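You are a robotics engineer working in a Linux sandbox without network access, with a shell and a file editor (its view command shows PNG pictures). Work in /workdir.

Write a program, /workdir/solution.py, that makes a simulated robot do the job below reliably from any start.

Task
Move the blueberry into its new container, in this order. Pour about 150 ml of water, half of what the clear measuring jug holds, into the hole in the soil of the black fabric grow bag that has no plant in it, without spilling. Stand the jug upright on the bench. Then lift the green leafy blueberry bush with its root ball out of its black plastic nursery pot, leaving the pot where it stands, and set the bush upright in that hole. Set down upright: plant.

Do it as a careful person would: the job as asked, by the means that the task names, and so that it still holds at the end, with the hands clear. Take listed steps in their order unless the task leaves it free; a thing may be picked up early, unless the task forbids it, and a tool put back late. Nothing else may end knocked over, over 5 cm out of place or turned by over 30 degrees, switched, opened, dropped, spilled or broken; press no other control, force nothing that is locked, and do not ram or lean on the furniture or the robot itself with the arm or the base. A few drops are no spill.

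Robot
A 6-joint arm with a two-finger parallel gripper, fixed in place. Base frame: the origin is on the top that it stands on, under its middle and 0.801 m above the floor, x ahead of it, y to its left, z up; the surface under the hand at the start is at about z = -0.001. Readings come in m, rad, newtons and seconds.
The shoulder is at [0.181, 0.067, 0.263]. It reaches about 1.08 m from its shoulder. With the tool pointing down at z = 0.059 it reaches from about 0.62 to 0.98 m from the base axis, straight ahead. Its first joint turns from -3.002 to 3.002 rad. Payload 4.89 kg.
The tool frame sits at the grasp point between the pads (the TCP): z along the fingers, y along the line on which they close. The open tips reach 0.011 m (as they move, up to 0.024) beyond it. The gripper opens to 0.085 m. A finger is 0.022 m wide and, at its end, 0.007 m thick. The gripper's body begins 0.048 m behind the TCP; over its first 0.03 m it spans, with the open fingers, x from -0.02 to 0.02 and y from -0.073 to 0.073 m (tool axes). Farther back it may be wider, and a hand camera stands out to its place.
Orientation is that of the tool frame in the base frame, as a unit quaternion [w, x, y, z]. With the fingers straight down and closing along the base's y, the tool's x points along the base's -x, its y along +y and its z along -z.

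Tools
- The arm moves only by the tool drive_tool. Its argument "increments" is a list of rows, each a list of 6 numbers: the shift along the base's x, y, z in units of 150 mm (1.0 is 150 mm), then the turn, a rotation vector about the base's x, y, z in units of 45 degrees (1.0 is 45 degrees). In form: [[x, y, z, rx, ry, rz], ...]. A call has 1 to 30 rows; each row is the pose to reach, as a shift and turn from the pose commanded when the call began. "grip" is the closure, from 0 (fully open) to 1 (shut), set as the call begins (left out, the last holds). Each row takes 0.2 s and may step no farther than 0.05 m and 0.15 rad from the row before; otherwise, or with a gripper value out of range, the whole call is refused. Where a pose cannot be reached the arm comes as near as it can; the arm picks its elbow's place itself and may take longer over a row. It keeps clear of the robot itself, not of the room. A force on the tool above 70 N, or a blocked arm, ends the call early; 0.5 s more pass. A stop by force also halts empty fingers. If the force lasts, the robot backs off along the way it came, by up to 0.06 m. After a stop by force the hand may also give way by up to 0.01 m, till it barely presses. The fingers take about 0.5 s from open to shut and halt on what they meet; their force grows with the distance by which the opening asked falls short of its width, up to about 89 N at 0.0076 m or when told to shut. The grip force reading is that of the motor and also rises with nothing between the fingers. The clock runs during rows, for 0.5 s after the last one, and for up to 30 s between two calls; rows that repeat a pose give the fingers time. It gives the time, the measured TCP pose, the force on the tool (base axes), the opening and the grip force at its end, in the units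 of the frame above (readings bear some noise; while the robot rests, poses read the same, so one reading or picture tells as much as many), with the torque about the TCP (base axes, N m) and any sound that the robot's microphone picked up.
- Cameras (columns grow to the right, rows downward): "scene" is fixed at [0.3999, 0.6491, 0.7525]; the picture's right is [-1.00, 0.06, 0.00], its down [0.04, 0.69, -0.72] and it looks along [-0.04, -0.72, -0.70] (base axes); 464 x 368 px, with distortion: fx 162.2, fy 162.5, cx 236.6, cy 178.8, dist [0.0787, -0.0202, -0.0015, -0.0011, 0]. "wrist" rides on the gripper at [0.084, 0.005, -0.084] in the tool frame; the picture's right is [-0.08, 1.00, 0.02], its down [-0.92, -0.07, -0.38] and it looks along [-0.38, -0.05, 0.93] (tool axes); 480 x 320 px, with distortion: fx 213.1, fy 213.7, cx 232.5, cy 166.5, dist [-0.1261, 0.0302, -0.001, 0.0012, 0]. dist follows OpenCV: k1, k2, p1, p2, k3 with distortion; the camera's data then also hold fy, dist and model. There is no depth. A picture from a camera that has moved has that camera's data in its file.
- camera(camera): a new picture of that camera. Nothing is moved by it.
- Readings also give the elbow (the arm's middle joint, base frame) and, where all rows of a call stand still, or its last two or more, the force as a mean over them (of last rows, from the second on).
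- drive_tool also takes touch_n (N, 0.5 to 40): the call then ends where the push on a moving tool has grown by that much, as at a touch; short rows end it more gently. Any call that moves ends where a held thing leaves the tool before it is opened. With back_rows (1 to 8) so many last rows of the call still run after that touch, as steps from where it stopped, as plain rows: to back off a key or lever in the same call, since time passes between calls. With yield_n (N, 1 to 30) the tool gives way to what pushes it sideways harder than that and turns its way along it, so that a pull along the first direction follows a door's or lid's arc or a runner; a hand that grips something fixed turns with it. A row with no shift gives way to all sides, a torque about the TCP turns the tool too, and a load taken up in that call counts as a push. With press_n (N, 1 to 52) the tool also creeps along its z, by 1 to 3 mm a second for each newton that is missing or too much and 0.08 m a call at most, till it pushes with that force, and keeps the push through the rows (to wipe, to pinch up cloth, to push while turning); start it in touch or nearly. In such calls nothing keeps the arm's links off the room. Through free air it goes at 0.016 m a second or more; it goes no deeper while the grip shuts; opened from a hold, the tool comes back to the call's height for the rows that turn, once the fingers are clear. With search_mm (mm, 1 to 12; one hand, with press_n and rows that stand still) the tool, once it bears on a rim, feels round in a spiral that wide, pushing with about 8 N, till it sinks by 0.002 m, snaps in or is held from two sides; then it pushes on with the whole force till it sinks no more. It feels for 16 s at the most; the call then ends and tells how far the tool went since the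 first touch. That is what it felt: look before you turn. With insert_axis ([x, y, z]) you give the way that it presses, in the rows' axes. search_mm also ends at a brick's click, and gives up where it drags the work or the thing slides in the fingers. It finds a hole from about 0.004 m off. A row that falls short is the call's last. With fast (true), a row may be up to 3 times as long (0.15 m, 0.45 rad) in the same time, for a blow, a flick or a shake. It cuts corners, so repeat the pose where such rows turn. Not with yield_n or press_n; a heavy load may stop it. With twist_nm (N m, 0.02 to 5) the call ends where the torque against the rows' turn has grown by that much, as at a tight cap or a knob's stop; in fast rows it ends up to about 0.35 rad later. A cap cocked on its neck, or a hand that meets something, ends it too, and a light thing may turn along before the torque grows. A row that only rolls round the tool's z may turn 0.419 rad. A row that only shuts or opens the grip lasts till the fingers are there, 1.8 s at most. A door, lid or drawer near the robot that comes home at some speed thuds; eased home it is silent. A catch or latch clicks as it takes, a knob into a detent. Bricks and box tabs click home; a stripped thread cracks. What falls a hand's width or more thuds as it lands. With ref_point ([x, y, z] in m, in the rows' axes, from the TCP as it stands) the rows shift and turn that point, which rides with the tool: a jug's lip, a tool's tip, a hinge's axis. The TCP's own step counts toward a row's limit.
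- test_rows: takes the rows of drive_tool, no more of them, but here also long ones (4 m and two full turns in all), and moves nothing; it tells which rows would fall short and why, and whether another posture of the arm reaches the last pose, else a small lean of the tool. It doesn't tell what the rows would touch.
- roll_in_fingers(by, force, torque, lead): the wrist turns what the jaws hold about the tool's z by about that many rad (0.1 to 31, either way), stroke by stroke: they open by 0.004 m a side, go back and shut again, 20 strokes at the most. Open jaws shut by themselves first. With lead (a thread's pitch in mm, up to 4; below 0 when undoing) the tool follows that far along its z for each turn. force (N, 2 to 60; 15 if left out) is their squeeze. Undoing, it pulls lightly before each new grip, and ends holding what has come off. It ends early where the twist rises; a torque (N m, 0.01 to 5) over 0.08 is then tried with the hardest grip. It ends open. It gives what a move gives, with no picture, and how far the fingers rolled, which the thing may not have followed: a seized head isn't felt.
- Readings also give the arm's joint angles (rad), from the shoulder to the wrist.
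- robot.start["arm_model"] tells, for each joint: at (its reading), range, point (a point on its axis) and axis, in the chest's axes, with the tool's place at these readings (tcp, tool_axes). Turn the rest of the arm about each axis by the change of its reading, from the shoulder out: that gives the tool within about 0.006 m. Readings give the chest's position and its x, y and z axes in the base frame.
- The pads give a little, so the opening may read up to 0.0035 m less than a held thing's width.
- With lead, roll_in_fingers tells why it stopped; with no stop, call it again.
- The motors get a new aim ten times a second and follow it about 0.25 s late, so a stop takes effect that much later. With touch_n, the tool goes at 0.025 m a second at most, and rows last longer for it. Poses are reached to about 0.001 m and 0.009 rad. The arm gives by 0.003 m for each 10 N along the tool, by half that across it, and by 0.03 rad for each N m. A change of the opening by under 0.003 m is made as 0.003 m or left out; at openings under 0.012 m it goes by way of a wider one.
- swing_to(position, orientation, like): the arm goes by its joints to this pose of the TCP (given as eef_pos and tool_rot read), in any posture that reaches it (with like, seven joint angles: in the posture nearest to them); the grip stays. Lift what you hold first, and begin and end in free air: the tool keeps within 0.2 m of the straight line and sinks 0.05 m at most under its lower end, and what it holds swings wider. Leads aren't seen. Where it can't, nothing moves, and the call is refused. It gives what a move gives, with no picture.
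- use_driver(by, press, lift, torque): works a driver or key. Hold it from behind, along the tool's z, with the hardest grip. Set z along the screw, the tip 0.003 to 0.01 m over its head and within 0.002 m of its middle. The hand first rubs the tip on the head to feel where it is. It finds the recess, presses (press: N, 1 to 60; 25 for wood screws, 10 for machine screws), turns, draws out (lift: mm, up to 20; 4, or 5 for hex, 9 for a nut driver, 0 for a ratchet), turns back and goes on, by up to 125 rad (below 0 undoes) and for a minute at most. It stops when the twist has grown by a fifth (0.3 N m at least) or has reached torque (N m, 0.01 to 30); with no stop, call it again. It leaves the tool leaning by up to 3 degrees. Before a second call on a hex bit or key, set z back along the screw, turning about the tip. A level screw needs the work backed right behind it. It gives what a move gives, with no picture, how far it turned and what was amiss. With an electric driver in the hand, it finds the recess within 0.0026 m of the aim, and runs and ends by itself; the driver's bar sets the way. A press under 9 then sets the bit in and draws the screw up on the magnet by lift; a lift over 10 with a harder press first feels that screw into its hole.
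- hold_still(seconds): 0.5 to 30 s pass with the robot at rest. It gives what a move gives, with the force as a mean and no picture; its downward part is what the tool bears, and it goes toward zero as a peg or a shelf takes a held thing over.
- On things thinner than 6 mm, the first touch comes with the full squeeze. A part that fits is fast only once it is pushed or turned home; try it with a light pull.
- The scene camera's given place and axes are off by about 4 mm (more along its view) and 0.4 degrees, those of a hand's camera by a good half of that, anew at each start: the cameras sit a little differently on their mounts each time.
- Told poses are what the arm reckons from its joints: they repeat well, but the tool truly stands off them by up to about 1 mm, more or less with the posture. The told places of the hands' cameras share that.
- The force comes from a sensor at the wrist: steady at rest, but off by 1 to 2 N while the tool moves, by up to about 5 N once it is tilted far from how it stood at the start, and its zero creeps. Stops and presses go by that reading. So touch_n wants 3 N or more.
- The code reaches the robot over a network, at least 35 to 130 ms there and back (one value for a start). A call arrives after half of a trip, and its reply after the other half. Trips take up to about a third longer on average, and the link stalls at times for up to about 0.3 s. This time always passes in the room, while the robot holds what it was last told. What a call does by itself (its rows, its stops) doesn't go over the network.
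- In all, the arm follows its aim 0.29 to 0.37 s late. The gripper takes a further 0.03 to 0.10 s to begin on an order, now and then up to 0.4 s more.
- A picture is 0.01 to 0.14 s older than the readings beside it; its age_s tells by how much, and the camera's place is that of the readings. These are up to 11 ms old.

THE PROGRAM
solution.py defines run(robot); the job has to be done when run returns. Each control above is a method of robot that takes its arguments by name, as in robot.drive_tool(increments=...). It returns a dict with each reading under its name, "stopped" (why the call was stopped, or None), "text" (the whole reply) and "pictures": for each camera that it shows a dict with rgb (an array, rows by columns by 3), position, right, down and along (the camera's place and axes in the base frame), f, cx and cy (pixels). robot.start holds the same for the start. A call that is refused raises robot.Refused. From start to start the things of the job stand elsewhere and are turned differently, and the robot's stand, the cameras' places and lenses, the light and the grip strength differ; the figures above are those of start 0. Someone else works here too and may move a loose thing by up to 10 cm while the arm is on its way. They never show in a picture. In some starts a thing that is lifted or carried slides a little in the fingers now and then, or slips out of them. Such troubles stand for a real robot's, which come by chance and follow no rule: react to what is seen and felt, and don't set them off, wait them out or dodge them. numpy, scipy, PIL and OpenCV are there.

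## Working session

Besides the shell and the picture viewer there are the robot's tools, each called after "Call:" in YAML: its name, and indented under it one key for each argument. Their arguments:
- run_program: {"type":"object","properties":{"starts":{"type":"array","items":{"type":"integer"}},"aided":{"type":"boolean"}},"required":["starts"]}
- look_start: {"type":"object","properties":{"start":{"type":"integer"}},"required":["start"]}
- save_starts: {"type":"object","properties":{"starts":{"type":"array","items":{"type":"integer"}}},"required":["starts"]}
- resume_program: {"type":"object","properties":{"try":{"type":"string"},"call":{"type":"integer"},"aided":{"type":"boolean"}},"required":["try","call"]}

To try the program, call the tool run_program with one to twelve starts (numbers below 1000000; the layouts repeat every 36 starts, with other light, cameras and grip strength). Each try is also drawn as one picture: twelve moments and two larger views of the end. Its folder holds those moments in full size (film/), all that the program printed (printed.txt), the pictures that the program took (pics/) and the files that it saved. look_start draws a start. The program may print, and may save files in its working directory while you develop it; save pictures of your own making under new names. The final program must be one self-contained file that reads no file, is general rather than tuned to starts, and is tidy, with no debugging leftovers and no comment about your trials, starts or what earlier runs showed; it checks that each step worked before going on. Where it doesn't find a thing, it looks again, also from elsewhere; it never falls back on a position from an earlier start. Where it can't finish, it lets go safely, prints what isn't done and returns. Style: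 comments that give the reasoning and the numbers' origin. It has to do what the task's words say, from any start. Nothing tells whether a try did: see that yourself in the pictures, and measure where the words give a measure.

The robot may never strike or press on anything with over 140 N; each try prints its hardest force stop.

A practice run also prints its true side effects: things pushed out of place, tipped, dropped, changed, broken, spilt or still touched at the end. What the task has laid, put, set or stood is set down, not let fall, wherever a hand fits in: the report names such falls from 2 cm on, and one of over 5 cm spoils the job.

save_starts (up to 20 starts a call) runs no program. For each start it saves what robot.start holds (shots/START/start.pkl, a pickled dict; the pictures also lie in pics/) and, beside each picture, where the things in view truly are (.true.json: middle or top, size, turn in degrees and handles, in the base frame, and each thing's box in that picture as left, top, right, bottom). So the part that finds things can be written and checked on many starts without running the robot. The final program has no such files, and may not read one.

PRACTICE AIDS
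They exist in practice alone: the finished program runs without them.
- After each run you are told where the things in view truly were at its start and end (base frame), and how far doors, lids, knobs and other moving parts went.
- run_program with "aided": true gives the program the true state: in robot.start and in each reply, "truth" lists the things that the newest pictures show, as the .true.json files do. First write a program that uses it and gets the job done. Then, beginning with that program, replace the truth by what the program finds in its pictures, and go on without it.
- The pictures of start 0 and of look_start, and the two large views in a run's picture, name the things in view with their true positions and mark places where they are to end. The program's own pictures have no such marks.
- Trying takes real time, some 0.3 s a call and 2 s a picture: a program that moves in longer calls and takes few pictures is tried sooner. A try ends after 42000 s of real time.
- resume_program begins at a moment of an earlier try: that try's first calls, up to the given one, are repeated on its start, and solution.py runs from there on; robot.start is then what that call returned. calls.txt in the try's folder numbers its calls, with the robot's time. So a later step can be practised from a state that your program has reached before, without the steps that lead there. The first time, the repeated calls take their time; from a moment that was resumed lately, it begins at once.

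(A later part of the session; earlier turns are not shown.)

```bash
cd /workdir && cat src/c_vision.py
```

```text
# ---------------------------------------------------------------- pictures

GRAIN = 0.015       # slope of log brightness per pixel that noise and the bench's speckle reach


class View:
    """A picture with its camera.  Things are found by reading it where their models would show."""

    def __init__(self, picture, pose=None, opening=None):
        self.pose, self.position = pose, np.array(picture["position"], float)
        self.axes = np.column_stack([picture[k] for k in ("right", "down", "along")])
        self.focal = np.array([picture["f"], picture.get("fy", picture["f"])])
        self.middle = np.array([picture["cx"], picture["cy"]])
        self.distortion = picture.get("dist", [0.0] * 5)
        # In logarithms, exposure and colour cast are offsets.  The pale bench sets the zero.
        colour = np.log(cv2.GaussianBlur(picture["rgb"].astype(np.float32), (0, 0), 0.7) + 6)
        grey = colour.mean(2)
        low, high = np.percentile(grey, [80, 97])
        self.colour = colour - np.median(colour[(grey >= low) & (grey <= high)], 0)
        if opening is not None:
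            self.colour[self.fingers(pose, opening)] = np.nan
        self.light = self.colour.mean(2)
        # Scaled by the steepest slope nearby, so that hard shadows don't outweigh clear plastic.
        slope = np.dstack(np.gradient(self.light)[::-1])
        steepest = cv2.dilate(np.nan_to_num(np.sum(slope ** 2, 2)), np.ones((5, 5)))
        self.slope = slope / np.sqrt(steepest + GRAIN ** 2)[..., None]

    def fingers(self, pose, opening):
        """Where the gripper hides the view."""
        mask = np.zeros(self.colour.shape[:2], np.uint8)
        half = opening / 2
        finger = [(half, 0.026), (half + 0.011, 0.026), (half - 0.006, -0.03), (half + 0.038, -0.02)]
        link = [(half - 0.006, -0.02), (half + 0.038, -0.015), (0.08, -0.06), (0.0, -0.06)]
        for part, side in product((finger, link, [(0, -0.044), (0.08, -0.044), (0, -0.08), (0.08, -0.08)]), (1, -1)):
            corners = pose[0] + [[x, side * y, z] for y, z in part for x in (-0.014, 0.02)] @ pose[1].T
            cv2.fillConvexPoly(mask, cv2.convexHull(self.project(corners, 9.0).astype(np.int32)), 1)
        return cv2.dilate(mask, np.ones((5, 5))) > 0

    def project(self, points, widest=2.0):
        """Pixels; far outside the picture for what lies behind or beyond the lens model's range."""
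        x, y, z = np.moveaxis((points - self.position) @ self.axes, -1, 0)
        x, y = x / np.maximum(z, 1e-3), y / np.maximum(z, 1e-3)
        k1, k2, p1, p2, k3 = self.distortion
        r2 = np.minimum(x * x + y * y, 4.0)
        gain = 1 + r2 * (k1 + r2 * (k2 + r2 * k3))
        bent = np.stack([x * gain + 2 * p1 * x * y + p2 * (r2 + 2 * x * x),
                         y * gain + 2 * p2 * x * y + p1 * (r2 + 2 * y * y)], -1)
        return np.where((np.hypot(x, y) < widest)[..., None], bent * self.focal + self.middle, -1e4)

    @staticmethod
    def read(image, pixels):
        """The image at these pixels; NaN where it shows nothing."""
        column = pixels.reshape(-1, 1, 2).astype(np.float32)
        parts = [cv2.remap(image, column[i:i + 30000], None, cv2.INTER_LINEAR, borderValue=(np.nan,) * 4)
                 for i in range(0, len(column), 30000)]
        return np.concatenate(parts).reshape(pixels.shape[:-1] + image.shape[2:])

    def at(self, image, points):
        return self.read(image, self.project(points))

    def edge(self, points, tangents):
        """For an outline that runs anticlockwise: 1 where it is darker inside, -1 where lighter."""
        pixels = self.project(points)
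        along = self.project(points + 1e-3 * tangents) - pixels
        along /= np.linalg.norm(along, axis=-1, keepdims=True) + 1e-9
        slope = np.nan_to_num(self.read(self.slope, pixels))
        across = slope[..., 1] * along[..., 0] - slope[..., 0] * along[..., 1]
        return across ** 5 / (np.sum(slope ** 2, -1) + 1e-6) ** 1.5     # drops fast with the angle

    def azimuths(self, places):
        """For each place, the direction in which the camera stands."""
        return bearing((self.position - places).T)[:, None]

    def arc(self, centres, radius, middle=0.0, half=np.pi):
        """The edge along part of level circles; middle is 0 for the near side, pi for the far one."""
        angles = self.azimuths(centres) + middle + np.linspace(-half, half, int(14 * half))
        points = centres[:, None] + np.reshape(radius, (-1, 1, 1)) * heading(angles)
        return self.edge(points, heading(angles + np.pi / 2)).mean(1)

    def flanks(self, feet, radius, flare, low, high):
        """The edges, right and left, along the outline of upright cones between two heights."""
        z = np.linspace(low, high, 12)[:, None]
        at_eye = radius + flare * (self.position[2] - feet[:, 2])
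        grazing = np.arccos(np.clip(at_eye / apart(self.position, feet), -1, 1))[:, None]
        outs = [(side, heading(self.azimuths(feet) + side * grazing)) for side in (1, -1)]
        return np.array([self.edge(feet[:, None] + (radius + flare * z) * out + z * UP,
                                   side * (UP + flare * out)).mean(1) for side, out in outs])


def search(score, guess, reach, step, rounds=3):
    """(parameters, score) of the best fit: on a grid round the guess, then on finer ones."""
    best, step = np.array(guess, float), np.array(step, float) * np.ones(len(guess))
    counts = np.round(np.array(reach) / step).astype(int)
    for _ in range(rounds + 1):
        grid = best + step * np.array(list(product(*[range(-n, n + 1) for n in counts])))
        scores = score(grid)
        best, step, counts = grid[np.argmax(scores)], step / 2, np.minimum(counts, 2)
    return best, scores.max()


def camera_error(views):
    """How far the hand camera sits off its told place (tool axes), from the open fingertips."""
    # The outline in mm: the pad's lower edge, its end, and the top of the tip.
    lines = np.array([[[-8.4, 42.5, -22], [-8.4, 42.5, 4]], [[-5, 42.5, 11.2], [8, 42.5, 11.2]],
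                      [[10.7, 44, 11.2], [10.7, 48.5, 11.2]]]) / 1000
    lines = np.vstack([lines, lines[:, ::-1] * [1, -1, 1]])
    points = np.linspace(lines[:, 0], lines[:, 1], 5).reshape(-1, 3)
    tangents = np.tile([unit(a - b) for a, b in lines], (5, 1))

    def score(errors):
        return np.mean([v.edge(v.pose[0] + (points - errors[:, None]) @ v.pose[1].T, tangents @ v.pose[1].T)
                        for v in views], (0, 2))

    return search(score, [0, 0, 0], 0.012, 0.001)[0]


def bench_spots(room, step):
    """A grid over all that the arm could reach."""
    x, y = np.mgrid[-0.4:1.25:step, -1.2:1.2:step].reshape(2, -1)
    return np.column_stack([x, y, np.full(len(x), room.bench)])[np.abs(np.hypot(x, y) - 0.75) < 0.5]


def ring(radius, height=0.0, count=16):
    return radius * heading(np.arange(count) * 2 * np.pi / count) + height * UP


def peaks(spots, scores, spacing, count):
    """The best spots, no two of them nearer than spacing."""
    scores, found = np.nan_to_num(scores, nan=-np.inf), []
    while len(found) < count and scores.max() > -1e9:
        found.append(spots[np.argmax(scores)])
        scores[apart(spots, found[-1]) < spacing] = -np.inf
    return found


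def average(values, axis, least=0.5):
    """The mean of what was seen; NaN where that is less than this share."""
    seen = np.isfinite(values)
    share = seen.mean(axis)
    return np.where(share >= least, np.where(seen, values, 0).mean(axis) / np.maximum(share, 1e-9), np.nan)


# ---------------------------------------------------------------- finding the jug

def jug_radius(height):
    return JUG_RADIUS + JUG_FLARE * height


class Jug(namedtuple("Jug", "foot yaw level")):
    @property
    def pose(self):
        return self.foot, turn(self.yaw * UP)

    @property
    def water(self):
        return 1e6 * np.pi * (jug_radius(self.level) ** 3 - JUG_RADIUS ** 3) / (3 * JUG_FLARE)


def jug_outline(view, feet, level):
    """How well the wall, the water's far edge and the bottom's near edge fit a jug at each foot."""
    outside = JUG_RADIUS + JUG_WALL
    surface = feet + np.reshape(level, (-1, 1)) * UP
    return (view.flanks(feet, outside, JUG_FLARE, 0.01, 0.12).mean(0)
            + view.arc(surface, jug_radius(level), np.pi, 1.4)
            + 0.5 * view.arc(feet, outside, 0.0, 1.1)) / 2.5


def spot_jug(views, room):
    """Where the jug may stand, the likeliest first: its water is a teal disc on the pale bench."""
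    spots = bench_spots(room, 0.015)
    disc, around = np.vstack([ring(0.02, 0.015, 4), ring(0.035, 0.015, 8)]), ring(0.08)
    tints = []
    for view in views:
        teal = np.where(view.light < -1.5, 0, view.colour @ np.float32([-1, 0.5, 0.5]))
        inside, outside = (view.at(teal, spots[:, None] + part) for part in (disc, around))
        # Water tints by about 0.1; paint and print do so far more.
        tints.append(average(0.12 - np.abs(inside - 0.12), 1) - average(np.minimum(np.abs(outside), 0.1), 1))
    fits = [search(lambda p: np.mean([jug_outline(view, p[:, :3], p[:, 3]) for view in views], 0),
                   [*spot, 0.036], [0.02, 0.02, 0, 0.02], 0.004, rounds=1)
            for spot in peaks(spots, np.nansum(np.maximum(tints, -0.02), 0), 0.05, 12)]
    return [fit[:3] for fit, _ in sorted(fits, key=lambda fit: -fit[1])]


def handle_outline(view, foot, yaws):
    """How well both sides of the handle, a bent bar of oval section, fit each yaw."""
    line = np.vstack([np.linspace(a, b, int(np.linalg.norm(b - a) / 0.004), endpoint=False)
                      for a, b in zip(HANDLE_LINE, HANDLE_LINE[1:])])
    centres = foot + line[:, :1] * heading(yaws)[:, None] + line[:, 1:] * UP
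    along, across = unit(np.gradient(centres, axis=1)), heading(yaws + np.pi / 2)[:, None]
    thick, wide = HANDLE_SECTION[0] * np.cross(across, along), HANDLE_SECTION[1] * across
    sideways = np.cross(centres - view.position, along)
    a, b = (np.sum(sideways * axis, 2, keepdims=True) for axis in (thick, wide))
    outline = (a * thick + b * wide) / np.hypot(a, b)
    return np.mean([view.edge(centres + side * outline, side * along) for side in (1, -1)], (0, 2))


def fit_jug(views, guess):
    """(jug, score, lead of the handle's best fit over its next) from pictures taken round it."""
    (x, y, _, surface), quality = search(
        lambda p: np.mean([jug_outline(view, p[:, :3], p[:, 3] - p[:, 2]) for view in views], 0),
        [*guess, 0.036], [0.027, 0.027, 0, 0.033], 0.003)
    # Bottom and level show most sharply from the side, and in one picture their errors cancel.
    low = min(views, key=lambda view: view.position[2])
    foot = search(lambda p: low.arc(p, JUG_RADIUS + JUG_WALL, 0.0, 1.1), [x, y, 0], [0, 0, 0.015], 0.0005)[0]
    surface = search(lambda p: low.arc(p, jug_radius(surface - foot[2]), np.pi, 1.4),
                     [x, y, surface], [0, 0, 0.004], 0.0005)[0]
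    yaws = np.radians(np.arange(0, 360, 0.5))
    handle = ndimage.maximum_filter1d([handle_outline(view, foot, yaws) for view in views], 3, mode="wrap")
    handle = ndimage.gaussian_filter1d(handle.mean(0), 1, mode="wrap")
    yaw = yaws[np.argmax(handle)]
    jug = Jug(foot, yaw, surface[2] - foot[2])
    rival = max(handle[np.abs(wrap(yaws - yaw)) > 0.15].max(), 0.03)
    return jug, min(quality, jug_outline(low, foot[None], jug.level)[0]), handle.max() / rival


def jug_unmoved(view, jug):
    """Whether the water's round edge shows where it should in a picture from above."""
    surface, score = search(lambda p: view.arc(p, jug_radius(jug.level), np.pi, 2.0),
                            jug.foot + jug.level * UP, [0.02, 0.02, 0], 0.002, rounds=2)
    return score > 0.24 and apart(surface, jug.foot) < 0.01


# ---------------------------------------------------------------- finding bag, pot and canes

def fit_hole(views, guess, reach):
    """(foot, contrast) from above: a lit ring of soil between the hole's wall and the fabric."""
    def contrast(view, feet):
        a, b, c, d = (view.at(view.light, feet[:, None] + ring(radius, SOIL_HEIGHT, 40)) for radius in
                      (HOLE_RADIUS, HOLE_RADIUS + 0.013, SOIL_RADIUS - 0.007, SOIL_RADIUS + 0.007))
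        return np.nan_to_num(np.clip(np.minimum(b - a, c - d), -0.5, 1) * (b < -1)).mean(1)

    return search(lambda feet: sum(contrast(view, feet) for view in views), guess, [reach, reach, 0], 0.005)


def spot_bag(views, room):
    """(foot, contrast) of the best ring of bare soil in the places that are dark all over."""
    spots = bench_spots(room, 0.02)
    mouth = np.vstack([ring(0.05, 0.21, 6), ring(0.1, 0.21, 12), ring(0.15, 0.21)])
    dark = [average(view.at(np.clip(-2 - 2 * view.colour.max(2), 0, 1), spots[:, None] + mouth), 1)
            for view in views]
    fits = [fit_hole(views, spot, 0.08) for spot in peaks(spots, np.nansum(np.subtract(dark, 0.5), 0), 0.1, 6)]
    return max(fits, key=lambda fit: fit[1])


def foliage(view):
    """1 for the yellowish green of leaves, 0 for grey, brown and the bluer green of paint."""
    red, green, blue = np.moveaxis(view.colour, 2, 0)
    return np.clip(5 * (green - blue - 0.15), 0, 1) * np.clip(4 - 14 * np.abs(green - red - 0.15), 0, 1)


def spot_bush(views, room):
    """(foot, litres) of the greatest space above pot height that looks leafy in nearly all views."""
    spots = bench_spots(room, 0.02)
    column = np.arange(POT_HEIGHT + 0.05, BUSH_HEIGHT, 0.02)[:, None] * UP
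    leafy = np.array([view.at(cv2.GaussianBlur(foliage(view), (7, 7), 0), spots[:, None] + column) for view in views])
    litres = 0.008 * np.sum(np.sum(leafy > 0.3, 0) - 2 * np.sum(leafy <= 0.3, 0) >= 2, 1)
    foot = spots[np.argmax(litres)]
    for _ in range(4):
        near = litres * (apart(spots, foot) < BUSH_RADIUS + 0.05)
        foot = np.average(spots, 0, near + 1e-12)
    return foot, near.sum()


def crown_share(view, foot):
    """The share of leaves where the upper canes of an upright bush at foot would show."""
    crown = np.vstack([ring(0.04, height) for height in np.linspace(0.3, 0.42, 7)])
    return np.nan_to_num(view.at(cv2.GaussianBlur(foliage(view), (7, 7), 0), foot + crown)).mean()


def fit_pot(views, guess, reach):
    """(foot, score) of the black cone, by its flanks and the near sides of its foot and mouth."""
    def outline(feet):
        # The glossy flanks mirror the bench along their last 3 mm, and the rim is rolled.
        return np.mean([view.flanks(feet, POT_FOOT - 0.003, POT_FLARE, 0.015, 0.14).sum(0)
                        + view.arc(feet + (POT_HEIGHT - 0.003) * UP, POT_RADIUS, 0.0, 1.1)
                        + view.arc(feet, POT_FOOT, 0.0, 1.1) for view in views], 0) / 4

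    return search(outline, guess, [reach, reach, 0], 0.003)


def spot_canes(views, middle):
    """Where bare canes cross the level through middle: thin dark lines that all views agree on."""
    def ridges(view):
        tone = view.colour @ np.float32([-0.7, 1, 0.2])     # low for brown; higher for leaf and wall
        left, right = (np.roll(tone, by, 1) - tone for by in (2, -2))       # a cane is 3 px wide
        return np.nan_to_num(np.tanh((left + right + np.minimum(left, right)) / 0.24))

    x, y = np.meshgrid(*[np.arange(-0.1, 0.1, 0.001)] * 2)
    level, rises = np.dstack([x, y, 0 * x]), np.linspace(-0.03, 0.03, 17)
    maps = [ridges(view) for view in views]
    # Canes fan out as if from a point 0.3 m lower, give or take a slope of 0.2.
    slices = [np.nan_to_num([view.at(ridge, middle + level * (1 + z / 0.3) + z * UP)
                             for view, ridge in zip(views, maps)]).mean(0) for z in rises]
    scores = np.max([np.mean([cv2.warpAffine(cut, np.float32([[1, 0, a * z], [0, 1, b * z]]), cut.shape)
                              for cut, z in zip(slices, 1000 * rises)], 0)
                     for a, b in product(np.linspace(-0.21, 0.21, 7), repeat=2)], 0).ravel()
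    # Canes score 0.4 and more, chance alignments of leaves under 0.2.
    return peaks(middle + level.reshape(-1, 3), np.where(scores > 0.28, scores, np.nan), 0.02, 12)


def container_shift(before, now, foot, radius):
    """How far a black container has moved between two pictures of the fixed camera."""
    points = foot + np.vstack([ring(r, 0.03, 60) for r in np.arange(radius - 0.08, radius + 0.05, 0.01)])
    was, black = (np.clip(-1.2 - view.light, 0, 0.4) for view in (before, now))     # shadows stay lighter
    was = before.at(was, points)

    def likeness(shifts):
        return -np.nan_to_num(np.abs(now.at(black, points + shifts[:, None]) - was), nan=0.1).mean(1)

    shift, best = search(likeness, [0, 0, 0], [0.12, 0.12, 0], 0.01)
    moved = np.linalg.norm(shift) > 0.012 and best > 0.6 * likeness(np.zeros((1, 3)))[0]
    return shift if moved else np.zeros(3)
```

```bash
cd /workdir && cat src/c_look.py src/d_jug.py
```

```text
# ---------------------------------------------------------------- looking round

# Sights, as Hand.look_at takes them; each later group is for a second look from elsewhere.
JUG_SIGHTS = ([(1.0, 0.9, 0.26), (0.35, 0.65, 0.27), (-0.35, 0.42, 0.27), (-1.3, 0.8, 0.25)],
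              [(-1.7, 0.65, 0.27), (-0.85, 0.55, 0.27), (-0.1, 1.1, 0.27), (0.75, 0.55, 0.27)])
POT_SIGHTS = ([(-0.5, 0.45, 0.42), (-1.0, 0.4, 0.38), (-1.5, 0.4, 0.38)],
              [(-1.7, 0.5, 0.42), (-1.25, 0.35, 0.42), (-0.75, 0.35, 0.42)])
HOLE_SIGHTS = [(0.0, 1.45, 0.45)], [(-0.6, 1.3, 0.48)]
CANE_SIGHTS = [(azimuth, 0.2, 0.315) for azimuth in np.linspace(-0.6, 0.3, 9)]


def overlook(hand, bearings):
    """Pictures of the bench from high above it."""
    poses = [(flat(hand.arm.root) + 0.52 * heading(angle) + (BUSH_HEIGHT + 0.1) * UP,
              pointing(angle, np.pi / 2) @ turn(np.pi * UP)) for angle in bearings]
    return [hand.look() for pose in poses if hand.travel(pose, WRIST_UNDER)]


def survey(hand):
    """Find bag, bush and jug, and with them the room that the arm has."""
    room, pictures = hand.room, hand.robot.start["pictures"]
    views = [View(pictures["scene"]), View(pictures["wrist"], hand.pose, hand.opening)]
    hand.move([shifted(hand.pose, max(BUSH_HEIGHT + 0.08 - hand.pose[0][2], 0) * UP)])
    hand.grip(WIDE_OPEN)
    room.things = {"unseen": (np.zeros(3), 2.0, BUSH_HEIGHT)}
    for bearings in ((0.25, -0.2, -0.65), (-1.1, -0.4, 0.05, 0.7, 1.15)):
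        views += overlook(hand, bearings)
        (hole, contrast), (bush, litres) = spot_bag(views[1:], room), spot_bush(views, room)
        if contrast > 0.2 and litres > 3:       # a clear view of the ring gives 0.4, the bush 8 litres
            break
    else:
        raise GiveUp("the empty grow bag and the bush were not both found")
    room.things = {"bag": (hole, BAG_RADIUS, BAG_HEIGHT), "bush": (bush, BUSH_RADIUS, BUSH_HEIGHT),
                   "jug": (spot_jug(views, room)[0], JUG_REACH, JUG_HEIGHT)}
    find_containers(hand)
    hand.calibrate()


def drift(hand, name, radius):
    """How far the bag or the pot has been moved since it was last seen; the room follows suit."""
    now = hand.scene()
    shift = container_shift(hand.room.pictured[name], now, hand.room.place(name), radius)
    if shift.any():
        hand.room.put(name, hand.room.place(name) + shift)
        hand.room.pictured[name] = now
    return shift


def measure(hand, name, radius, height, sights, fit, least):
    """Fit a container in close pictures, during which it must have stood still."""
    room = hand.room
    for group in 2 * sights:
        room.pictured[name] = hand.scene()
        views = hand.look_at(room.place(name) + height * UP, group, WRIST_UNDER)
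        if views and not drift(hand, name, radius).any():
            foot, score = fit(views, room.place(name), 0.13)
            if score > least:
                room.put(name, foot)
                return
    raise GiveUp(f"the {name} could not be made out from close by")


def find_containers(hand):
    # The least scores lie midway between those of true fits and of the best false ones.
    hand.grip(WIDE_OPEN)
    measure(hand, "bag", BAG_RADIUS, SOIL_HEIGHT, HOLE_SIGHTS, fit_hole, 0.22)
    measure(hand, "bush", POT_RADIUS, 0.11, POT_SIGHTS, fit_pot, 0.17)


def find_jug(hand):
    """The upright jug with its water level, from close by; if it has gone, search the bench."""
    room, tried = hand.room, []
    hand.grip(WIDE_OPEN)
    for _ in range(4):
        guess, views = room.place("jug"), []
        for sights, needed in zip(JUG_SIGHTS, (2.0, 1.2)):
            views += hand.look_at(guess + 0.09 * UP, sights, WRIST_UNDER)
            if len(views) >= 2:
                jug, score, lead = fit_jug(views, guess)
                if score > 0.18 and lead > needed:      # a jug scores 0.3 to 0.5, clutter 0.1
                    room.bench = jug.foot[2]
                    room.put("jug", jug.foot)
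                    return jug
        tried.append(guess)
        spots = spot_jug(overlook(hand, (0.5, 0.0, -0.5)) + [hand.scene()], room)
        room.put("jug", next(spot for spot in spots if np.sum(apart(np.array(tried), spot) < 0.02) < 2))
    raise GiveUp("no upright jug with water in it was found")


def free_bench(hand, jug):
    """A test of whether the bench is pale and bare from the jug to a spot."""
    views = [View(hand.robot.start["pictures"]["scene"]), hand.scene()]     # shaded in different places
    bare = [np.float32((view.light > -0.75) & (np.ptp(view.colour, 2) < 0.3)) for view in views]

    def is_free(spot):
        points = np.linspace(jug.foot, spot, 8)[:, None] + np.vstack([ring(0.03), ring(0.065)])
        seen = np.any([view.at(image, points) > 0.5 for view, image in zip(views, bare)], 0)
        clear = seen | (apart(points, jug.foot) < JUG_REACH)
        roomy = all(apart(spot, foot) > radius + JUG_REACH + 0.05
                    for name, (foot, radius, _) in hand.room.things.items() if name != "jug")
        return roomy and clear[-1].mean() > 0.95 and clear.mean() > 0.9     # it may pass over a stain

    return is_free


def find_canes(hand, height):
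    """(point, azimuth of approach) for the canes that the fingers can get at, the handiest first."""
    middle = hand.room.place("bush") + height * UP
    views = hand.look_at(middle, CANE_SIGHTS, WRIST_OVER)
    canes = spot_canes(views, middle) if len(views) >= 4 else []
    outward, found = bearing(middle - hand.arm.root), []
    for cane in sorted(canes, key=lambda cane: abs(wrap(bearing(middle - cane) - outward))):
        # Pointing at the bush's axis, the fingers bear its weight without being prised apart.
        radial = bearing(middle - cane)
        for azimuth in radial + np.sign(wrap(outward - radial)) * np.radians([0, 4, 8, 12, 16]):
            ahead, aside, _ = (np.subtract(canes, cane) @ turn(azimuth * UP)).T
            if 0.02 < apart(cane, middle) < 0.07 and np.sum((ahead < 0.02) & (np.abs(aside) < 0.018)) == 1:
                found.append((cane, azimuth))
    return found


# ---------------------------------------------------------------- pouring

PINCH_HEIGHT = 0.109    # deep, to leave room for sliding; the rim stays 12 mm short of the palm
PINCH_OPENING = 0.04
OVER_RIM = 0.075 * UP   # from the pinch to where the fingertips are clear of the rim
CARRY_HEIGHT = BAG_HEIGHT + 0.05
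STEEPEST_POUR = np.radians(74)      # leaves a third of the usual filling
DRAIN_TIME = 4.0
POUR_EDGE = -0.0615     # x at which water runs over, from levels measured after known tilts
WATER_WEIGHT = 0.00981  # per millilitre
NEAR_ENOUGH = 20        # a shortfall not worth another pour; levels read to about 6 ml


def wall_pinch(angle, lean, camera_side):
    """The tool's pose in the jug frame, astride the wall at this angle from the handle."""
    down = np.array([[0.0, camera_side, 0], [camera_side, 0, 0], [0, 0, -1]])
    axes = turn([0, JUG_FLARE, 0]) @ turn([camera_side * lean, 0, 0]) @ down
    height = PINCH_HEIGHT + 0.015 * lean        # a leaning palm hangs lower on one side
    return compose((np.zeros(3), turn(angle * UP)), (np.array([jug_radius(height), 0, height]), axes))


def water_kept(tilt):
    """What stays in the jug at this tilt: all that lies lower than the spout."""
    z = np.linspace(0, JUG_HEIGHT, 200)
    radius = jug_radius(z)
    edge = POUR_EDGE + (JUG_LIP[2] - z) / np.tan(tilt)
    angle = np.arccos(np.clip(-edge / radius, -1, 1))
    return 1e6 * np.mean(radius ** 2 * (angle - np.sin(2 * angle) / 2)) * (z[-1] - z[0])


def tilt_keeping(water):
    return brentq(lambda tilt: water_kept(tilt) - max(water, 10), 0.3, 1.55)


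def pouring_pose(hole, azimuth, tilt):
    """The jug tilted towards azimuth, its lip over the hole, as low as the bag's rim allows."""
    axes = turn((azimuth + np.pi) * UP) @ turn([0, -tilt, 0])
    heel = min((axes @ ([-JUG_RADIUS, 0, 0] - JUG_LIP))[2], 0)
    lowest = np.interp(tilt, [0, 1], [CARRY_HEIGHT, BAG_HEIGHT + 0.025])
    lip = hole - 0.02 * heading(azimuth) + (lowest - heel) * UP     # the stream arcs forward
    return lip - axes @ JUG_LIP, axes


def carry_way(room, jug, goal, spin, low):
    """Upright jug poses from its place to goal: round the bush, and high only near the bag."""
    way = []
    for s in (1 - np.cos(np.linspace(0, np.pi, 30))) / 2:       # eased, so that nothing slops
        spot = flat(jug.foot + s * (goal - jug.foot))
        off = flat(spot - room.place("bush"))
        spot += unit(off) * max(0.0, BUSH_RADIUS + 0.21 - np.linalg.norm(off)) * min(1, 4 * s, 4 - 4 * s)
        beside = apart(spot, room.place("bag")) - BAG_RADIUS - JUG_REACH
        height = np.interp(beside, [0.03, 0.2], [CARRY_HEIGHT, low])
        way.append((spot + (room.bench + height) * UP, turn((jug.yaw + s * spin) * UP)))
    return way


def holding(jug_poses, pinch):
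    return [compose(pose, pinch) for pose in jug_poses]


def pinch_margin(hand, jug, pinch):
    at = compose(jug.pose, pinch)
    return hand.margin([shifted(at, OVER_RIM), at], WRIST_UNDER, ["jug"])


def pouring_choices(hand):
    """(margin, pinch, azimuth) for the pinches and directions in which the arm can pour."""
    hole, choices = hand.room.place("bag"), []
    # Fingers along the wall's slope seat themselves; beside the spout they stay dry.
    for angle in np.radians([-90, 90, -65, 65, -110, 110]):
        for camera_side in (1, -1):
            pinch, found = wall_pinch(angle, 0.0, camera_side), []
            for azimuth in np.radians(np.arange(0, 360, 10)):
                poses = [pouring_pose(hole, azimuth, t) for t in np.linspace(STEEPEST_POUR, 0, 8)]
                found.append((hand.margin(holding(poses, pinch), WRIST_UNDER, ["jug"]), azimuth))
            choices += [(m, pinch, azimuth) for m, azimuth in sorted(found)[-2:] if m > 0.02]
    return sorted(choices, key=lambda choice: -choice[0])


def plan_pour(hand, jug, choices, least=0.025):
    """The best (pinch, azimuth, way) for the jug as it stands, or None."""
    hole, best = hand.room.place("bag"), None
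    for margin, pinch, azimuth in choices:
        if margin <= least or pinch_margin(hand, jug, pinch) <= least:
            continue
        short = wrap(azimuth + np.pi - jug.yaw)
        for spin in (short, short - 2 * np.pi * np.sign(short)):
            way = carry_way(hand.room, jug, pouring_pose(hole, azimuth, 0.0)[0], spin, 0.05)
            poses = holding([shifted(jug.pose, OVER_RIM), jug.pose] + way, pinch)
            worst = min(margin, hand.margin(poses, WRIST_UNDER, ["jug"]))
            if worst > least:
                least, best = worst, (pinch, azimuth, way)
                break
    return best


def plan_fetch(hand, jug, choices, is_free):
    """(pinch, way) that stands an awkwardly placed jug where it can be taken for pouring."""
    inward = bearing(hand.arm.root - jug.foot)
    spots = [jug.foot + distance * heading(inward + side)
             for distance in (0.06, 0.12, 0.18, 0.24, 0.3) for side in (0, -0.5, 0.5, -1.2, 1.2)]
    spots = [jug.foot] + [spot for spot in spots if is_free(spot)]
    # A leaning hand reaches farther but holds less surely, so it comes last.
    for lean in (0.0, 0.25, 0.5, 0.7):
        pinches = [wall_pinch(angle, lean, camera_side) for camera_side in (1, -1)
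                   for angle in np.radians([-90, 90, -55, 55, -125, 125])]
        rated = sorted(((pinch_margin(hand, jug, p), p) for p in pinches), key=lambda r: -r[0])
        pinches = [pinch for margin, pinch in rated if margin > 0.025]
        for spot in spots if pinches else []:
            for spin in np.radians([0, -45, 45, -90, 90, -135, 135]):
                way = carry_way(hand.room, jug, spot, spin, 0.02)
                for pinch in pinches:
                    if hand.margin(holding([jug.pose] + way[::3], pinch), WRIST_UNDER, ["jug"]) > 0.02:
                        moved = jug._replace(foot=spot, yaw=jug.yaw + spin)
                        if pinch_margin(hand, moved, pinch) > 0.02 and plan_pour(hand, moved, choices, 0.04):
                            return pinch, way
                        break
    raise GiveUp("the jug stands where the arm cannot take it")


def take_jug(hand, jug, pinch, confirmed):
    """Pinch the wall.  False, with the hand clear again, if the jug is not where it was seen."""
    at = compose(jug.pose, pinch)
    above = shifted(at, OVER_RIM)
    if not hand.travel(shifted(above, 0.02 * UP), WRIST_UNDER) and not hand.travel(above, WRIST_UNDER):
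        raise GiveUp("no clear way to the jug")
    if not confirmed and not jug_unmoved(hand.look(), jug):
        return False
    hand.grip(PINCH_OPENING)
    hand.move([above])
    if hand.follow([at], touch=4):
        hand.grip(0.0)
        hand.holding = 0.002 < hand.opening < 0.012     # the wall, and its curve across the pads
    if not hand.holding:
        leave_jug(hand)
    return hand.holding


def leave_jug(hand):
    hand.release(PINCH_OPENING)
    hand.move([shifted(hand.pose, OVER_RIM)], speed=0.08)


def stand_jug(hand, pinch):
    """Lower the jug until the bench bears it, however far it may have slid, and let go."""
    hanging = hand.upward_force()
    lowest = hand.room.bench + pinch[0][2] - 0.015
    for _ in range(4):
        hand.follow([shifted(hand.pose, (lowest - hand.pose[0][2]) * UP)], speed=0.02, touch=5)
        hand.follow([shifted(hand.pose, -0.0015 * UP)])     # a stop by touch leaves it barely resting
        if hand.upward_force() > hanging + 1.5:         # a half-full jug weighs 2.5 N or more
            break
    leave_jug(hand)


def tip_out(hand, pinch, azimuth, amount, keep):
    """Tilt the jug over the hole until keep is left in it, and right it again.

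    A jug that has slid sags in the fingers and gives too little.  So it is weighed before
    and after, at one and the same tilt, where the force sensor's error is the same too."""
    def poses(first, last):
        return holding([pouring_pose(hole, azimuth, t) for t in np.linspace(first, last, 10)], pinch)

    hole, tilt = hand.room.place("bag"), tilt_keeping(keep)
    brink = tilt_keeping(keep + amount) - 0.15      # well short of the first drop
    hand.move(poses(0, brink), spin=0.3)
    before = hand.upward_force(3.0)
    for _ in range(3):
        hand.move(poses(brink, tilt), spin=0.06)    # slowly, for a thin stream
        hand.upward_force(DRAIN_TIME)
        hand.move(poses(tilt, brink), spin=0.3)
        short = amount - (hand.upward_force(3.0) - before) / WATER_WEIGHT
        tilt = tilt_keeping(water_kept(tilt) - 0.8 * min(short, 60))
        if short < NEAR_ENOUGH or hand.margin(poses(brink, tilt), WRIST_UNDER, ["jug"]) < 0:
            break
    hand.move(poses(brink, 0), spin=0.3)


def pour(hand, jug, plan, keep):
    """With the jug pinched: carry it to the hole, pour, and stand it back in its place."""
    pinch, azimuth, way = plan
    hover = compose(shifted(jug.pose, 0.05 * UP), pinch)
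    hand.move([hover], speed=0.05)
    hand.move(holding(way, pinch))
    drift(hand, "bag", BAG_RADIUS)
    tip_out(hand, pinch, azimuth, jug.water - keep, keep)
    hand.move(holding(way[::-1], pinch))
    hand.move([hover], speed=0.1)
    stand_jug(hand, pinch)


def water_hole(hand):
    choices = pouring_choices(hand)
    if not choices:
        raise GiveUp("the arm cannot tilt the jug over the hole")
    jug, poured, confirmed = find_jug(hand), False, False
    for _ in range(10):
        if not poured:
            full = jug.water
            keep = full - (150 + full / 2) / 2      # between "150 ml" and "half", where they differ
        plan, taken = plan_pour(hand, jug, choices), False
        pinch, *_, way = plan or plan_fetch(hand, jug, choices, free_bench(hand, jug))
        try:
            taken = take_jug(hand, jug, pinch, confirmed)
            if taken and plan:
                poured = True
                pour(hand, jug, plan, keep)
            elif taken:
                hand.move(holding(way, pinch), speed=0.06)
                stand_jug(hand, pinch)
        except Slipped:
            leave_jug(hand)
        hand.room.put("jug", compose(hand.pose, inverse(pinch))[0])
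        last, jug = jug, find_jug(hand)
        confirmed = not taken and apart(jug.foot, last.foot) < 0.005
        if jug.water < keep + NEAR_ENOUGH:
            return f"Poured {full - jug.water:.0f} ml of {full:.0f} ml and stood the jug on the bench."
    raise GiveUp("the jug could not be held and poured")
```

```bash
cd /workdir && cat src/e_bush.py; cat dev/spy.py dev/env.py dev/mk.sh dev/show.py
```

```text
# ---------------------------------------------------------------- transplanting

CANE_HEIGHT = 0.403     # the bare stretch above the thick foliage and below the leafy tips
CANE_OPENING = 0.02     # wider jaws close on the cane's leaves instead of parting them
CANE_PITCH = -0.12      # square to a cane that leans outwards
FIRM, GENTLE = 24, 58   # squeeze: more than the bush's weight, well under the 70 N that crush a cane
STIFFNESS = 2300        # of arm and fingers together, up and down, with the tool level


def tipped(pose, foot, share):
    """The tool pose with the bush tipped over its far edge; at share 1 it would hang so.

    Held off its axis, the bush must swing until its weight is under the fingers.  Leading
    it there while it still stands keeps it from dragging the pot or scraping the hole."""
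    offset = flat(foot - pose[0])
    angle = np.arctan2(np.linalg.norm(offset) - 0.005, pose[0][2] - foot[2] - BUSH_MASS_HEIGHT)
    edge = foot + BALL_FOOT * unit(offset)
    rotation = turn(np.cross(UP, unit(offset)) * angle * share)
    return edge + rotation @ (pose[0] - edge), rotation @ pose[1]


def backed(pose, distance):
    return shifted(pose, -distance * pose[1][:, 2])


def lifting_way(room, grasp, planted):
    """Tool poses from the hanging bush in its pot to the hanging bush over the hole."""
    start = tipped(grasp, room.place("bush"), 1)
    end = tipped(planted, room.place("bag") + HOLE_FLOOR * UP, 1)
    spin, way = turn_between(start[1], end[1]), []
    # 45 mm to spare over pot and bag, as the cane may slide until a bend catches in the pads.
    over_pot, over_bag = POT_HEIGHT + 0.045, BAG_HEIGHT + 0.045
    for across, turned, lift in ((0, 0, 0.02), (0, 0, 0.1), (0, 0.35, over_pot),
                                 (0.2, 0.55, over_bag), (1, 1, over_bag)):
        way.append((start[0] + across * flat(end[0] - start[0]) + lift * UP, turn(spin * turned) @ start[1]))
    return way + [shifted(end, 0.05 * UP)]


def plan_planting(hand, grasp):
    """(margin, tool pose with the bush upright in the hole), for the bush's best turn there."""
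    room, best = hand.room, (-1.0, None)
    on_bush = shifted(grasp, -room.place("bush"))
    for spin in np.radians(np.arange(-120, 121, 4)):
        planted = compose((room.place("bag") + HOLE_FLOOR * UP, turn(spin * UP)), on_bush)
        margin = hand.margin([backed(planted, 0.075), planted], WRIST_OVER, ["bush"])
        if margin > max(best[0], 0):
            margin = min(margin, hand.margin(lifting_way(room, grasp, planted), WRIST_OVER, ["bush"]))
            best = max(best, (margin, planted), key=lambda b: b[0])
    return best


def plan_transplant(hand, canes):
    """(grasp, planted) for the first of the canes and approaches that the arm can manage, or None."""
    for point, azimuth in canes:
        grasp = backed((point, pointing(azimuth, CANE_PITCH)), 0.008)   # shut pads reach past the TCP
        if hand.margin([backed(grasp, 0.16), grasp], WRIST_OVER, ["bush"]) > 0.02:
            margin, planted = plan_planting(hand, grasp)
            if margin > 0.005:
                return grasp, planted
    return None


def grip_gently(hand):
    """Close on the cane.  On thin things the squeeze comes out unevenly, so go by its reading."""
    for attempt in range(8):
        hand.grip(0.0)
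        if not 0.0015 < hand.opening < 0.008:       # nothing, or a bunch of twigs
            return False
        if hand.strongest > GENTLE:
            hand.grip(0.002)                        # the least opening that does not mean "shut"
        if FIRM - 1.5 * attempt < hand.squeeze <= GENTLE:
            return True
        hand.grip(CANE_OPENING)
    return False


def leave_cane(hand):
    """Open, and back out along the fingers, feeling for twigs that catch on the hand."""
    hand.release(CANE_OPENING)
    start = hand.pose
    far = next((d for d in (0.2, 0.16, 0.13, 0.11, 0.09)
                if hand.margin([start, backed(start, d)], WRIST_OVER, ["bush"]) > 0), 0.075)
    for up, left in ((0, 0), (-8, 0), (8, 0), (0, -7), (0, 7), (-16, 0), (-25, 0)):
        aside = start[1] @ [up / 1000, left / 1000, 0]
        gone = (start[0] - hand.pose[0]) @ start[1][:, 2]
        hand.follow([shifted(backed(start, max(gone - 0.02, 0)), aside)], speed=0.03)
        if hand.follow([shifted(backed(start, far), aside)], touch=3.5):
            return
    if np.linalg.norm(hand.pose[0] - start[0]) < 0.06:
        raise GiveUp("a twig has caught on the open hand")


def take_cane(hand, grasp):
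    """Grip the cane.  The empty hand's force reading, or None if the cane was not gripped."""
    if not hand.travel(backed(grasp, 0.16), WRIST_OVER):
        raise GiveUp("no clear way to the bush")
    hand.grip(CANE_OPENING)
    free = hand.upward_force()
    for pose in (backed(grasp, 0.12), backed(grasp, 0.06), grasp):
        if not hand.follow([pose], touch=3.5) or drift(hand, "bush", POT_RADIUS).any():
            return None         # a push of 5 N up here would tip the bush over
    hand.holding = grip_gently(hand)
    return free if hand.holding else None


def carry_bush(hand, grasp, planted, free):
    """Lift the bush out of its pot and carry it over the hole.  Its weight."""
    pot, way = hand.room.place("bush"), lifting_way(hand.room, grasp, planted)
    hand.move([shifted(tipped(grasp, pot, s), 0.02 * s * UP) for s in (0.5, 1)], speed=0.03)
    hand.move(way[:3], speed=0.05, spin=0.15)
    weight = free - hand.upward_force(2.0)
    if weight < 5:
        raise Slipped
    # From here on the weight tells the hold: a cane that leaves the pads still hangs by its twigs.
    hand.holding = False
    hand.move(way[3:5], speed=0.07, spin=0.15)
    if free - hand.upward_force(2.0) < 0.5 * weight:        # the pause also lets the swing die down
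        raise Slipped
    return weight


def lower_bush(hand, landing, free, weight):
    """Lower the hanging bush into the hole.  Whether the hole's floor took it."""
    hand.move([(flat(landing[0]) + hand.pose[0][2] * UP, landing[1]), shifted(landing, 0.16 * UP)], speed=0.06)
    hand.upward_force(2.0)
    for _ in range(8):          # the ball may brush the hole's wall on its way down
        hand.follow([shifted(landing, -0.03 * UP)], touch=0.3 * weight)
        borne = (free - hand.upward_force()) / weight
        if hand.pose[0][2] < landing[0][2] + 0.06 and borne < 0.8:
            return True
        if borne < 0.3:         # it stands on the soil beside the hole
            break
    hand.move([shifted(landing, 0.18 * UP)], speed=0.04)
    return False


def set_bush(hand, planted, free, weight):
    """Bring the hanging bush down on the hole's floor, then stand it up and unload it."""
    planted = shifted(planted, drift(hand, "bag", BAG_RADIUS))
    floor = hand.room.place("bag") + HOLE_FLOOR * UP
    # A cane that has slid behind the pads hangs a pad's length nearer to the hand.
    for ahead in (0.03, 0.015, 0.045) if hand.opening < 0.001 else (0.0, 0.02, -0.02):
        shift = ahead * unit(flat(planted[1][:, 2]))
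        landing = shifted(tipped(planted, floor, 1), shift)
        if lower_bush(hand, landing, free, weight):
            break
    else:
        raise GiveUp("the root ball does not reach the bottom of the hole")
    planted, floor = shifted(planted, shift + (hand.pose[0][2] - landing[0][2]) * UP), floor + shift
    for share in (0.75, 0.5, 0.25, 0.0, 0.0):
        hand.move([tipped(planted, floor, share)], speed=0.03)
        borne = free - hand.upward_force(0.5)
        planted = shifted(planted, np.clip((0.6 * weight * share - borne) / STIFFNESS, -0.006, 0.006) * UP)
    hand.move([planted], speed=0.03)


def turn_aside(hand):
    """So near the base the hand cannot back far away from the bush: turn the whole arm aside."""
    root = hand.arm.root
    side = np.sign(np.cross(hand.room.place("bag") - root, hand.pose[0] - root)[2]) or 1.0
    arc = [compose((root, turn(side * angle * UP)), shifted(hand.pose, -root))
           for angle in np.linspace(0, 0.6, 13)]
    hand.follow(takewhile(lambda pose: hand.margin([pose], WRIST_OVER, ["bush"]) > 0, arc), speed=0.08)


def transplant(hand):
    room, misses = hand.room, 0
    for _ in range(7):
        find_containers(hand)
        # After a miss, try a little lower or higher, in case a leaf was in the way.
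        plan = plan_transplant(hand, find_canes(hand, CANE_HEIGHT + (0, -0.004, 0.004, 0)[misses % 4]))
        free = plan and take_cane(hand, plan[0])
        if free is None:
            misses += 1
        else:
            grasp, planted = plan
            try:
                set_bush(hand, planted, free, carry_bush(hand, grasp, planted, free))
                break
            except Slipped:
                if apart(hand.pose[0], room.place("bush")) > POT_RADIUS:
                    raise GiveUp("the bush fell out of the fingers")
                # Twigs may still hang on the hand: leave by the way it came, which sets them back.
                hand.follow([tipped(grasp, room.place("bush"), 1)], speed=0.03)
                hand.release(CANE_OPENING)
                hand.follow([tipped(grasp, room.place("bush"), s) for s in (0.5, 0)], speed=0.03)
        if plan:
            leave_cane(hand)
    else:
        raise GiveUp("no cane of the bush could be found and held")
    leave_cane(hand)
    views = [hand.look()]
    turn_aside(hand)
    floor = room.place("bag") + HOLE_FLOOR * UP
    if np.mean([crown_share(view, floor) for view in views + [hand.scene()]]) < 0.25:
        raise GiveUp("the bush is not seen upright over the hole")
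    return "Set the bush upright in the hole."


# ---------------------------------------------------------------- the job

def let_go(hand):
    """After a failure: take anything held back the way it came, open, and draw the fingers out."""
    hand.holding = False
    if hand.opening < 0.012:
        hand.follow(hand.trail[::-1], speed=0.06, spin=0.2)
        if hand.wrist == WRIST_OVER:
            leave_cane(hand)
        else:
            leave_jug(hand)


def run(robot):
    hand = Hand(robot, Room())
    todo = {"pouring water into the hole": water_hole, "setting the bush in the hole": transplant}
    try:
        survey(hand)
        for name, step in list(todo.items()):
            print(step(hand))
            del todo[name]
    except (GiveUp, robot.Refused) as trouble:
        print(f"Not done: {' and '.join(todo)} ({trouble}).")
        with suppress(GiveUp, robot.Refused):
            let_go(hand)


# ---- development wrapper: logs calls and pictures; the program above never sees the truth
import pickle,inspect,time,traceback
np.set_printoptions(precision=4,suppress=True,linewidth=200)
LOG=open('log.txt','w'); TR={}; DATA=[]; CALLS=[]
def log(*a): print(*a,file=LOG,flush=True)
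def upd(r):
    for x in (r.get('truth') or []): TR[x['name']]=x
def where():
    f=inspect.currentframe(); N=[]
    while f: N.append(f.f_code.co_name if f.f_code.co_name!='measure' else {'bag':'bag','bush':'pot'}[f.f_locals['name']]); f=f.f_back
    for n in N:
        t=dict(overlook='survey',drift='drift',bag='bag',pot='pot',find_jug='jug2' if POURED else 'jug',take_jug='above',find_canes='cane',free_bench='free',transplant='bush',water_hole='pour',survey='begin').get(n)
        if t: return t
    return ''
POURED=[]
class Spy:
    def __init__(s,r): s.r=r; s.start=r.start; s.Refused=r.Refused; upd(r.start); s.last=r.start; s.keep(r.start,'start')
    def keep(s,r,tag):
        w,x,y,z=s.last['tool_rot']; pose=np.array(s.last['eef_pos']),Rotation.from_quat([x,y,z,w]).as_matrix()
        for k in sorted(r['pictures']): DATA.append(dict(tag=tag if k=='wrist' or tag not in('bag','pot') else 'ref',pic=dict(r['pictures'][k]),pose=pose if k=='wrist' else None,opening=s.last['finger_gap'],truth=dict(TR)))
    def __getattr__(s,n):
        def f(**k):
            r=getattr(s.r,n)(**k); upd(r); tag=where()
            if n=='camera': s.keep(r,tag); return r
            s.last=r; ex=[l[:110] for l in r['text'].split('\n') if ':' not in l or 'reach' in l or 'sound' in l]
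            log('  ',tag,n[:5],r['clock'],r['eef_pos'],r.get('mean force',r['wrist_force']),r['finger_gap'],r['gripper_force'],{a:round(b,3) for a,b in k.items() if a in('grip','touch_n')},
              *[(TR[t]['centre'],TR[t]['yaw'],TR[t]['tilt']) for t in [('blueberry plant' if tag in('pot','cane','bush') else 'measuring jug')] if t in TR],(r['stopped'] or '')[15:50],ex or '',r['joint angles'] if ex else '')
            CALLS.append(dict(n=n,k=k,tag=tag,truth=dict(TR),r={a:b for a,b in r.items() if a not in ('pictures','truth')}))
            return r
        return f
def traced(name,show):
    g=globals(); f=g[name]
    def w(*a):
        r=f(*a); t=show(r,*a)
        if t is not None: log(name.upper(),t)
        return r
    g[name]=w
for n in ('spot_bag','spot_bush','fit_pot','jug_unmoved','crown_share','camera_error'): traced(n,lambda r,*a:r)
traced('fit_hole',lambda r,*a:r if a[2]>0.1 else None); traced('spot_jug',lambda r,*a:r[0]); traced('fit_jug',lambda r,*a:(r[0].foot,round(np.degrees(r[0].yaw)),round(r[0].water),np.round(r[1:],2),len(a[0])))
traced('spot_canes',lambda r,*a:(len(a[0]),[((c-a[1])[:2]*1000).round().astype(int).tolist() for c in r])); traced('container_shift',lambda r,*a:r if r.any() else None)
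traced('tip_out',lambda r,*a:POURED.append(1) or (round(np.degrees(bearing(a[1][0]))),round(a[3]),round(np.degrees(tilt_keeping(a[4])),1).item(),[round(c['r']['mean force'][2]/0.00981) for c in CALLS if c['k'].get('seconds')==3.0]))
traced('lower_bush',lambda r,*a:r); traced('take_cane',lambda r,*a:str(r)); traced('take_jug',lambda r,*a:r); traced('plan_fetch',lambda r,*a:r[1][-1][0])
real_run=run
def run(robot):
    try: real_run(Spy(robot))
    finally: pickle.dump(DATA,open('data.pkl','wb')); pickle.dump(CALLS,open('calls.pkl','wb'))
import pickle,json,sys,numpy as np,os,time
from scipy.spatial.transform import Rotation
np.set_printoptions(precision=3,suppress=True,linewidth=200)
for f in ('a_head','b_arm'): exec(open(f'/workdir/src/{f}.py').read())
exec(open('/workdir/src/c_vision.py' if os.path.exists('/workdir/src/c_vision.py') else '/workdir/dev/stub.py').read())
for f in ('c_look','d_jug','e_bush'): exec(open(f'/workdir/src/{f}.py').read())
def tjug(T,level=0.047):
    j=T['measuring jug']; a=np.radians(j['yaw']); return Jug(np.array([*j['centre'][:2],j['foot_top_z'][0]])-0.0146*heading(a),a,level)
def tpot(T):
    pl=T['blueberry plant']; B=turn(UP*np.radians(pl['yaw']+178)); return np.array(pl['centre'])+B@[0.011,0.018,-0.261],B
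def setup(s):
    d=pickle.load(open(f'/workdir/shots/{s}/start.pkl','rb')); T={}
    for c in ('scene','wrist'):
        for t in json.load(open(f'/workdir/shots/{s}/pics/000_{c}.true.json'))['things']: T[t['name']]=t
    class R: start=d
    room=Room(); hand=Hand(R,room); jug=tjug(T); room.bench=jug.foot[2]; pot=tpot(T)[0]; hole=np.array(T['open grow bag']['centre'])
    room.things={'bag':(hole,BAG_RADIUS,BAG_HEIGHT),'bush':(pot,BUSH_RADIUS,BUSH_HEIGHT),'jug':(jug.foot,JUG_REACH,JUG_HEIGHT)}
    n=np.cross(UP,unit(flat(pot-hole))); room.back=(hole-0.16*n,n)
    return hand,T
def why(hand,pose,w,ign=()):
    q=hand.arm.solve(pose,w)
    if q is None: return '   X  '
    up,rest=hand.arm.balls(q); be=np.linalg.norm(up[:,None,:3]-rest[None,10:,:3],axis=2)
    c={'e':hand.arm.ease(q),'s':(be-rest[10:,3]).min()-0.06,'k':hand.room.gap(rest,list(hand.room.things))}
    for n in hand.room.things:
        if n not in ign: c[{'bag':'g','bush':'B','jug':'j','pot':'p'}[n]]=hand.room.gap(rest,[k for k in hand.room.things if k!=n])+1e-6
    k=min(c,key=c.get); return '%s%4d '%(k,c[k]*1000)
import glob,warnings
warnings.filterwarnings('ignore')
def runs(*pats): return sorted(r for p in pats or ('017','019','021','022','023') for r in glob.glob(f'/workdir/runs/{p}*') if os.path.exists(r+'/data.pkl'))
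def load(r,*tags,raw=False):
    o=[]; D=pickle.load(open(r+'/data.pkl','rb'))
    if not raw:
        if not os.path.exists(r+'/err.npy'): np.save(r+'/err.npy',camera_error([v for v in load(r,'start','survey','jug',raw=True) if v.pose][:7]))
        e=np.load(r+'/err.npy')
    for d in D:
        if d['tag'] in tags:
            v=View(d['pic'],d['pose'],None if raw or d['pose'] is None else d['opening']); v.rgb=d['pic']['rgb']; v.T=d['truth']; v.tag=d['tag']; o.append(v)
            if not raw and v.pose: v.position+=v.pose[1]@e
    return o
def mont(I,cols,out='/workdir/dev/a.png'):
    I=[np.dstack([i]*3) if i.ndim==2 else i for i in I]; I=[np.nan_to_num(i).clip(0,255).astype(np.uint8) for i in I]; I+=[I[0]*0]*(-len(I)%cols)
    cv2.imwrite(out,np.vstack([np.hstack(I[i:i+cols]) for i in range(0,len(I),cols)])[...,::-1])
def facing(v,c,half,n):
    # points of a plane through c square to the line of sight, upright
    d=unit(c-v.position); r=unit(np.cross(d,UP)); u=np.cross(r,d); a=np.linspace(-half,half,n)
    P=c+a[None,:,None]*r-a[:,None,None]*u
    def to(Q):
        Q=Q-v.position; Q=Q*(((c-v.position)@d)/(Q@d))[...,None]+v.position-c; return np.stack([Q@r+half,half-Q@u],-1)/(2*half)*(n-1)
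    return P,to
def txt(im,t):
    im=np.ascontiguousarray(np.nan_to_num(np.dstack([im]*3) if im.ndim==2 else im).clip(0,255).astype(np.uint8)); cv2.putText(im,str(t),(3,12),0,0.45,(255,255,0)); return im
def tp(T): p=T['black nursery pot']; return np.array([*p['centre'][:2],p['foot_top_z'][0]])
#!/bin/bash
cd /workdir; cat src/a_head.py src/b_arm.py src/c_vision.py src/c_look.py src/d_jug.py src/e_bush.py > solution.py
[ "$1" = final ] || cat dev/spy.py >> solution.py
import pickle,sys,cv2,numpy as np
# show.py out cols scale run:tag,tag ...
out,cols,sc=sys.argv[1],int(sys.argv[2]),float(sys.argv[3]); I=[]
for a in sys.argv[4:]:
    r,t=a.split(':')
    for k,d in enumerate(pickle.load(open(f'/workdir/runs/{r}/data.pkl','rb'))):
        if d['tag'] in t.split(','):
            im=cv2.resize(d['pic']['rgb'][...,::-1],(int(480*sc),int(320*sc)),interpolation=cv2.INTER_AREA if sc<1 else cv2.INTER_CUBIC); cv2.putText(im,f"{r[9:]} {d['tag']} {k}",(3,12),0,0.45,(0,255,255)); I.append(im)
I+=[I[0]*0]*(-len(I)%cols)
cv2.imwrite(out,np.vstack([np.hstack(I[i:i+cols]) for i in range(0,len(I),cols)]))
```

```bash
cd /workdir && ls runs | tail -30; grep -v '^  ' runs/022_start70/log.txt; python dev/show.py dev/a.png 4 0.9 022_start70:jug; python - <<'E'
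import cv2
a=cv2.imread('/workdir/dev/a.png'); print(a.shape); cv2.imwrite('/workdir/dev/a.png',a[:288*2])
E
```

```text
017_start10
017_start3
018_start0
019_start37
019_start38
019_start40
019_start41
019_start42
019_start43
019_start44
019_start45
019_start46
019_start47
019_start48
019_start49
020_start42
021_start42
021_start50
021_start51
021_start52
021_start53
021_start54
021_start55
021_start56
021_start57
021_start58
021_start59
021_start60
022_start61
022_start70
SPOT_BAG (array([ 0.4263, -0.3125,  0.    ]), np.float32(0.4614768))
SPOT_BUSH (array([ 0.7524, -0.4434,  0.    ]), np.float64(8.64))
SPOT_JUG [ 1.019 -0.056  0.   ]
FIT_HOLE (array([ 0.4325, -0.3131,  0.    ]), np.float32(0.35403106))
FIT_POT (array([ 0.7652, -0.4667,  0.    ]), np.float64(0.20048584570895264))
CAMERA_ERROR [-0.0015 -0.0014  0.0005]
FIT_JUG (array([ 1.0287, -0.0605, -0.0046]), 26, 298, array([0.39, 1.11]), 4)
FIT_JUG (array([ 1.0287, -0.0605, -0.0046]), 343, 298, array([0.39, 1.06]), 8)
SPOT_JUG [ 1.022 -0.059  0.   ]
FIT_JUG (array([ 1.0291, -0.0605, -0.0051]), 336, 298, array([0.41, 1.01]), 4)
FIT_JUG (array([ 1.0287, -0.0605, -0.0047]), 336, 297, array([0.4 , 1.04]), 8)
SPOT_JUG [ 1.022 -0.059  0.   ]
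SPOT_JUG [ 1.022 -0.059  0.   ]
SPOT_JUG [ 1.022 -0.059  0.   ]
(1440, 1728, 3)
```

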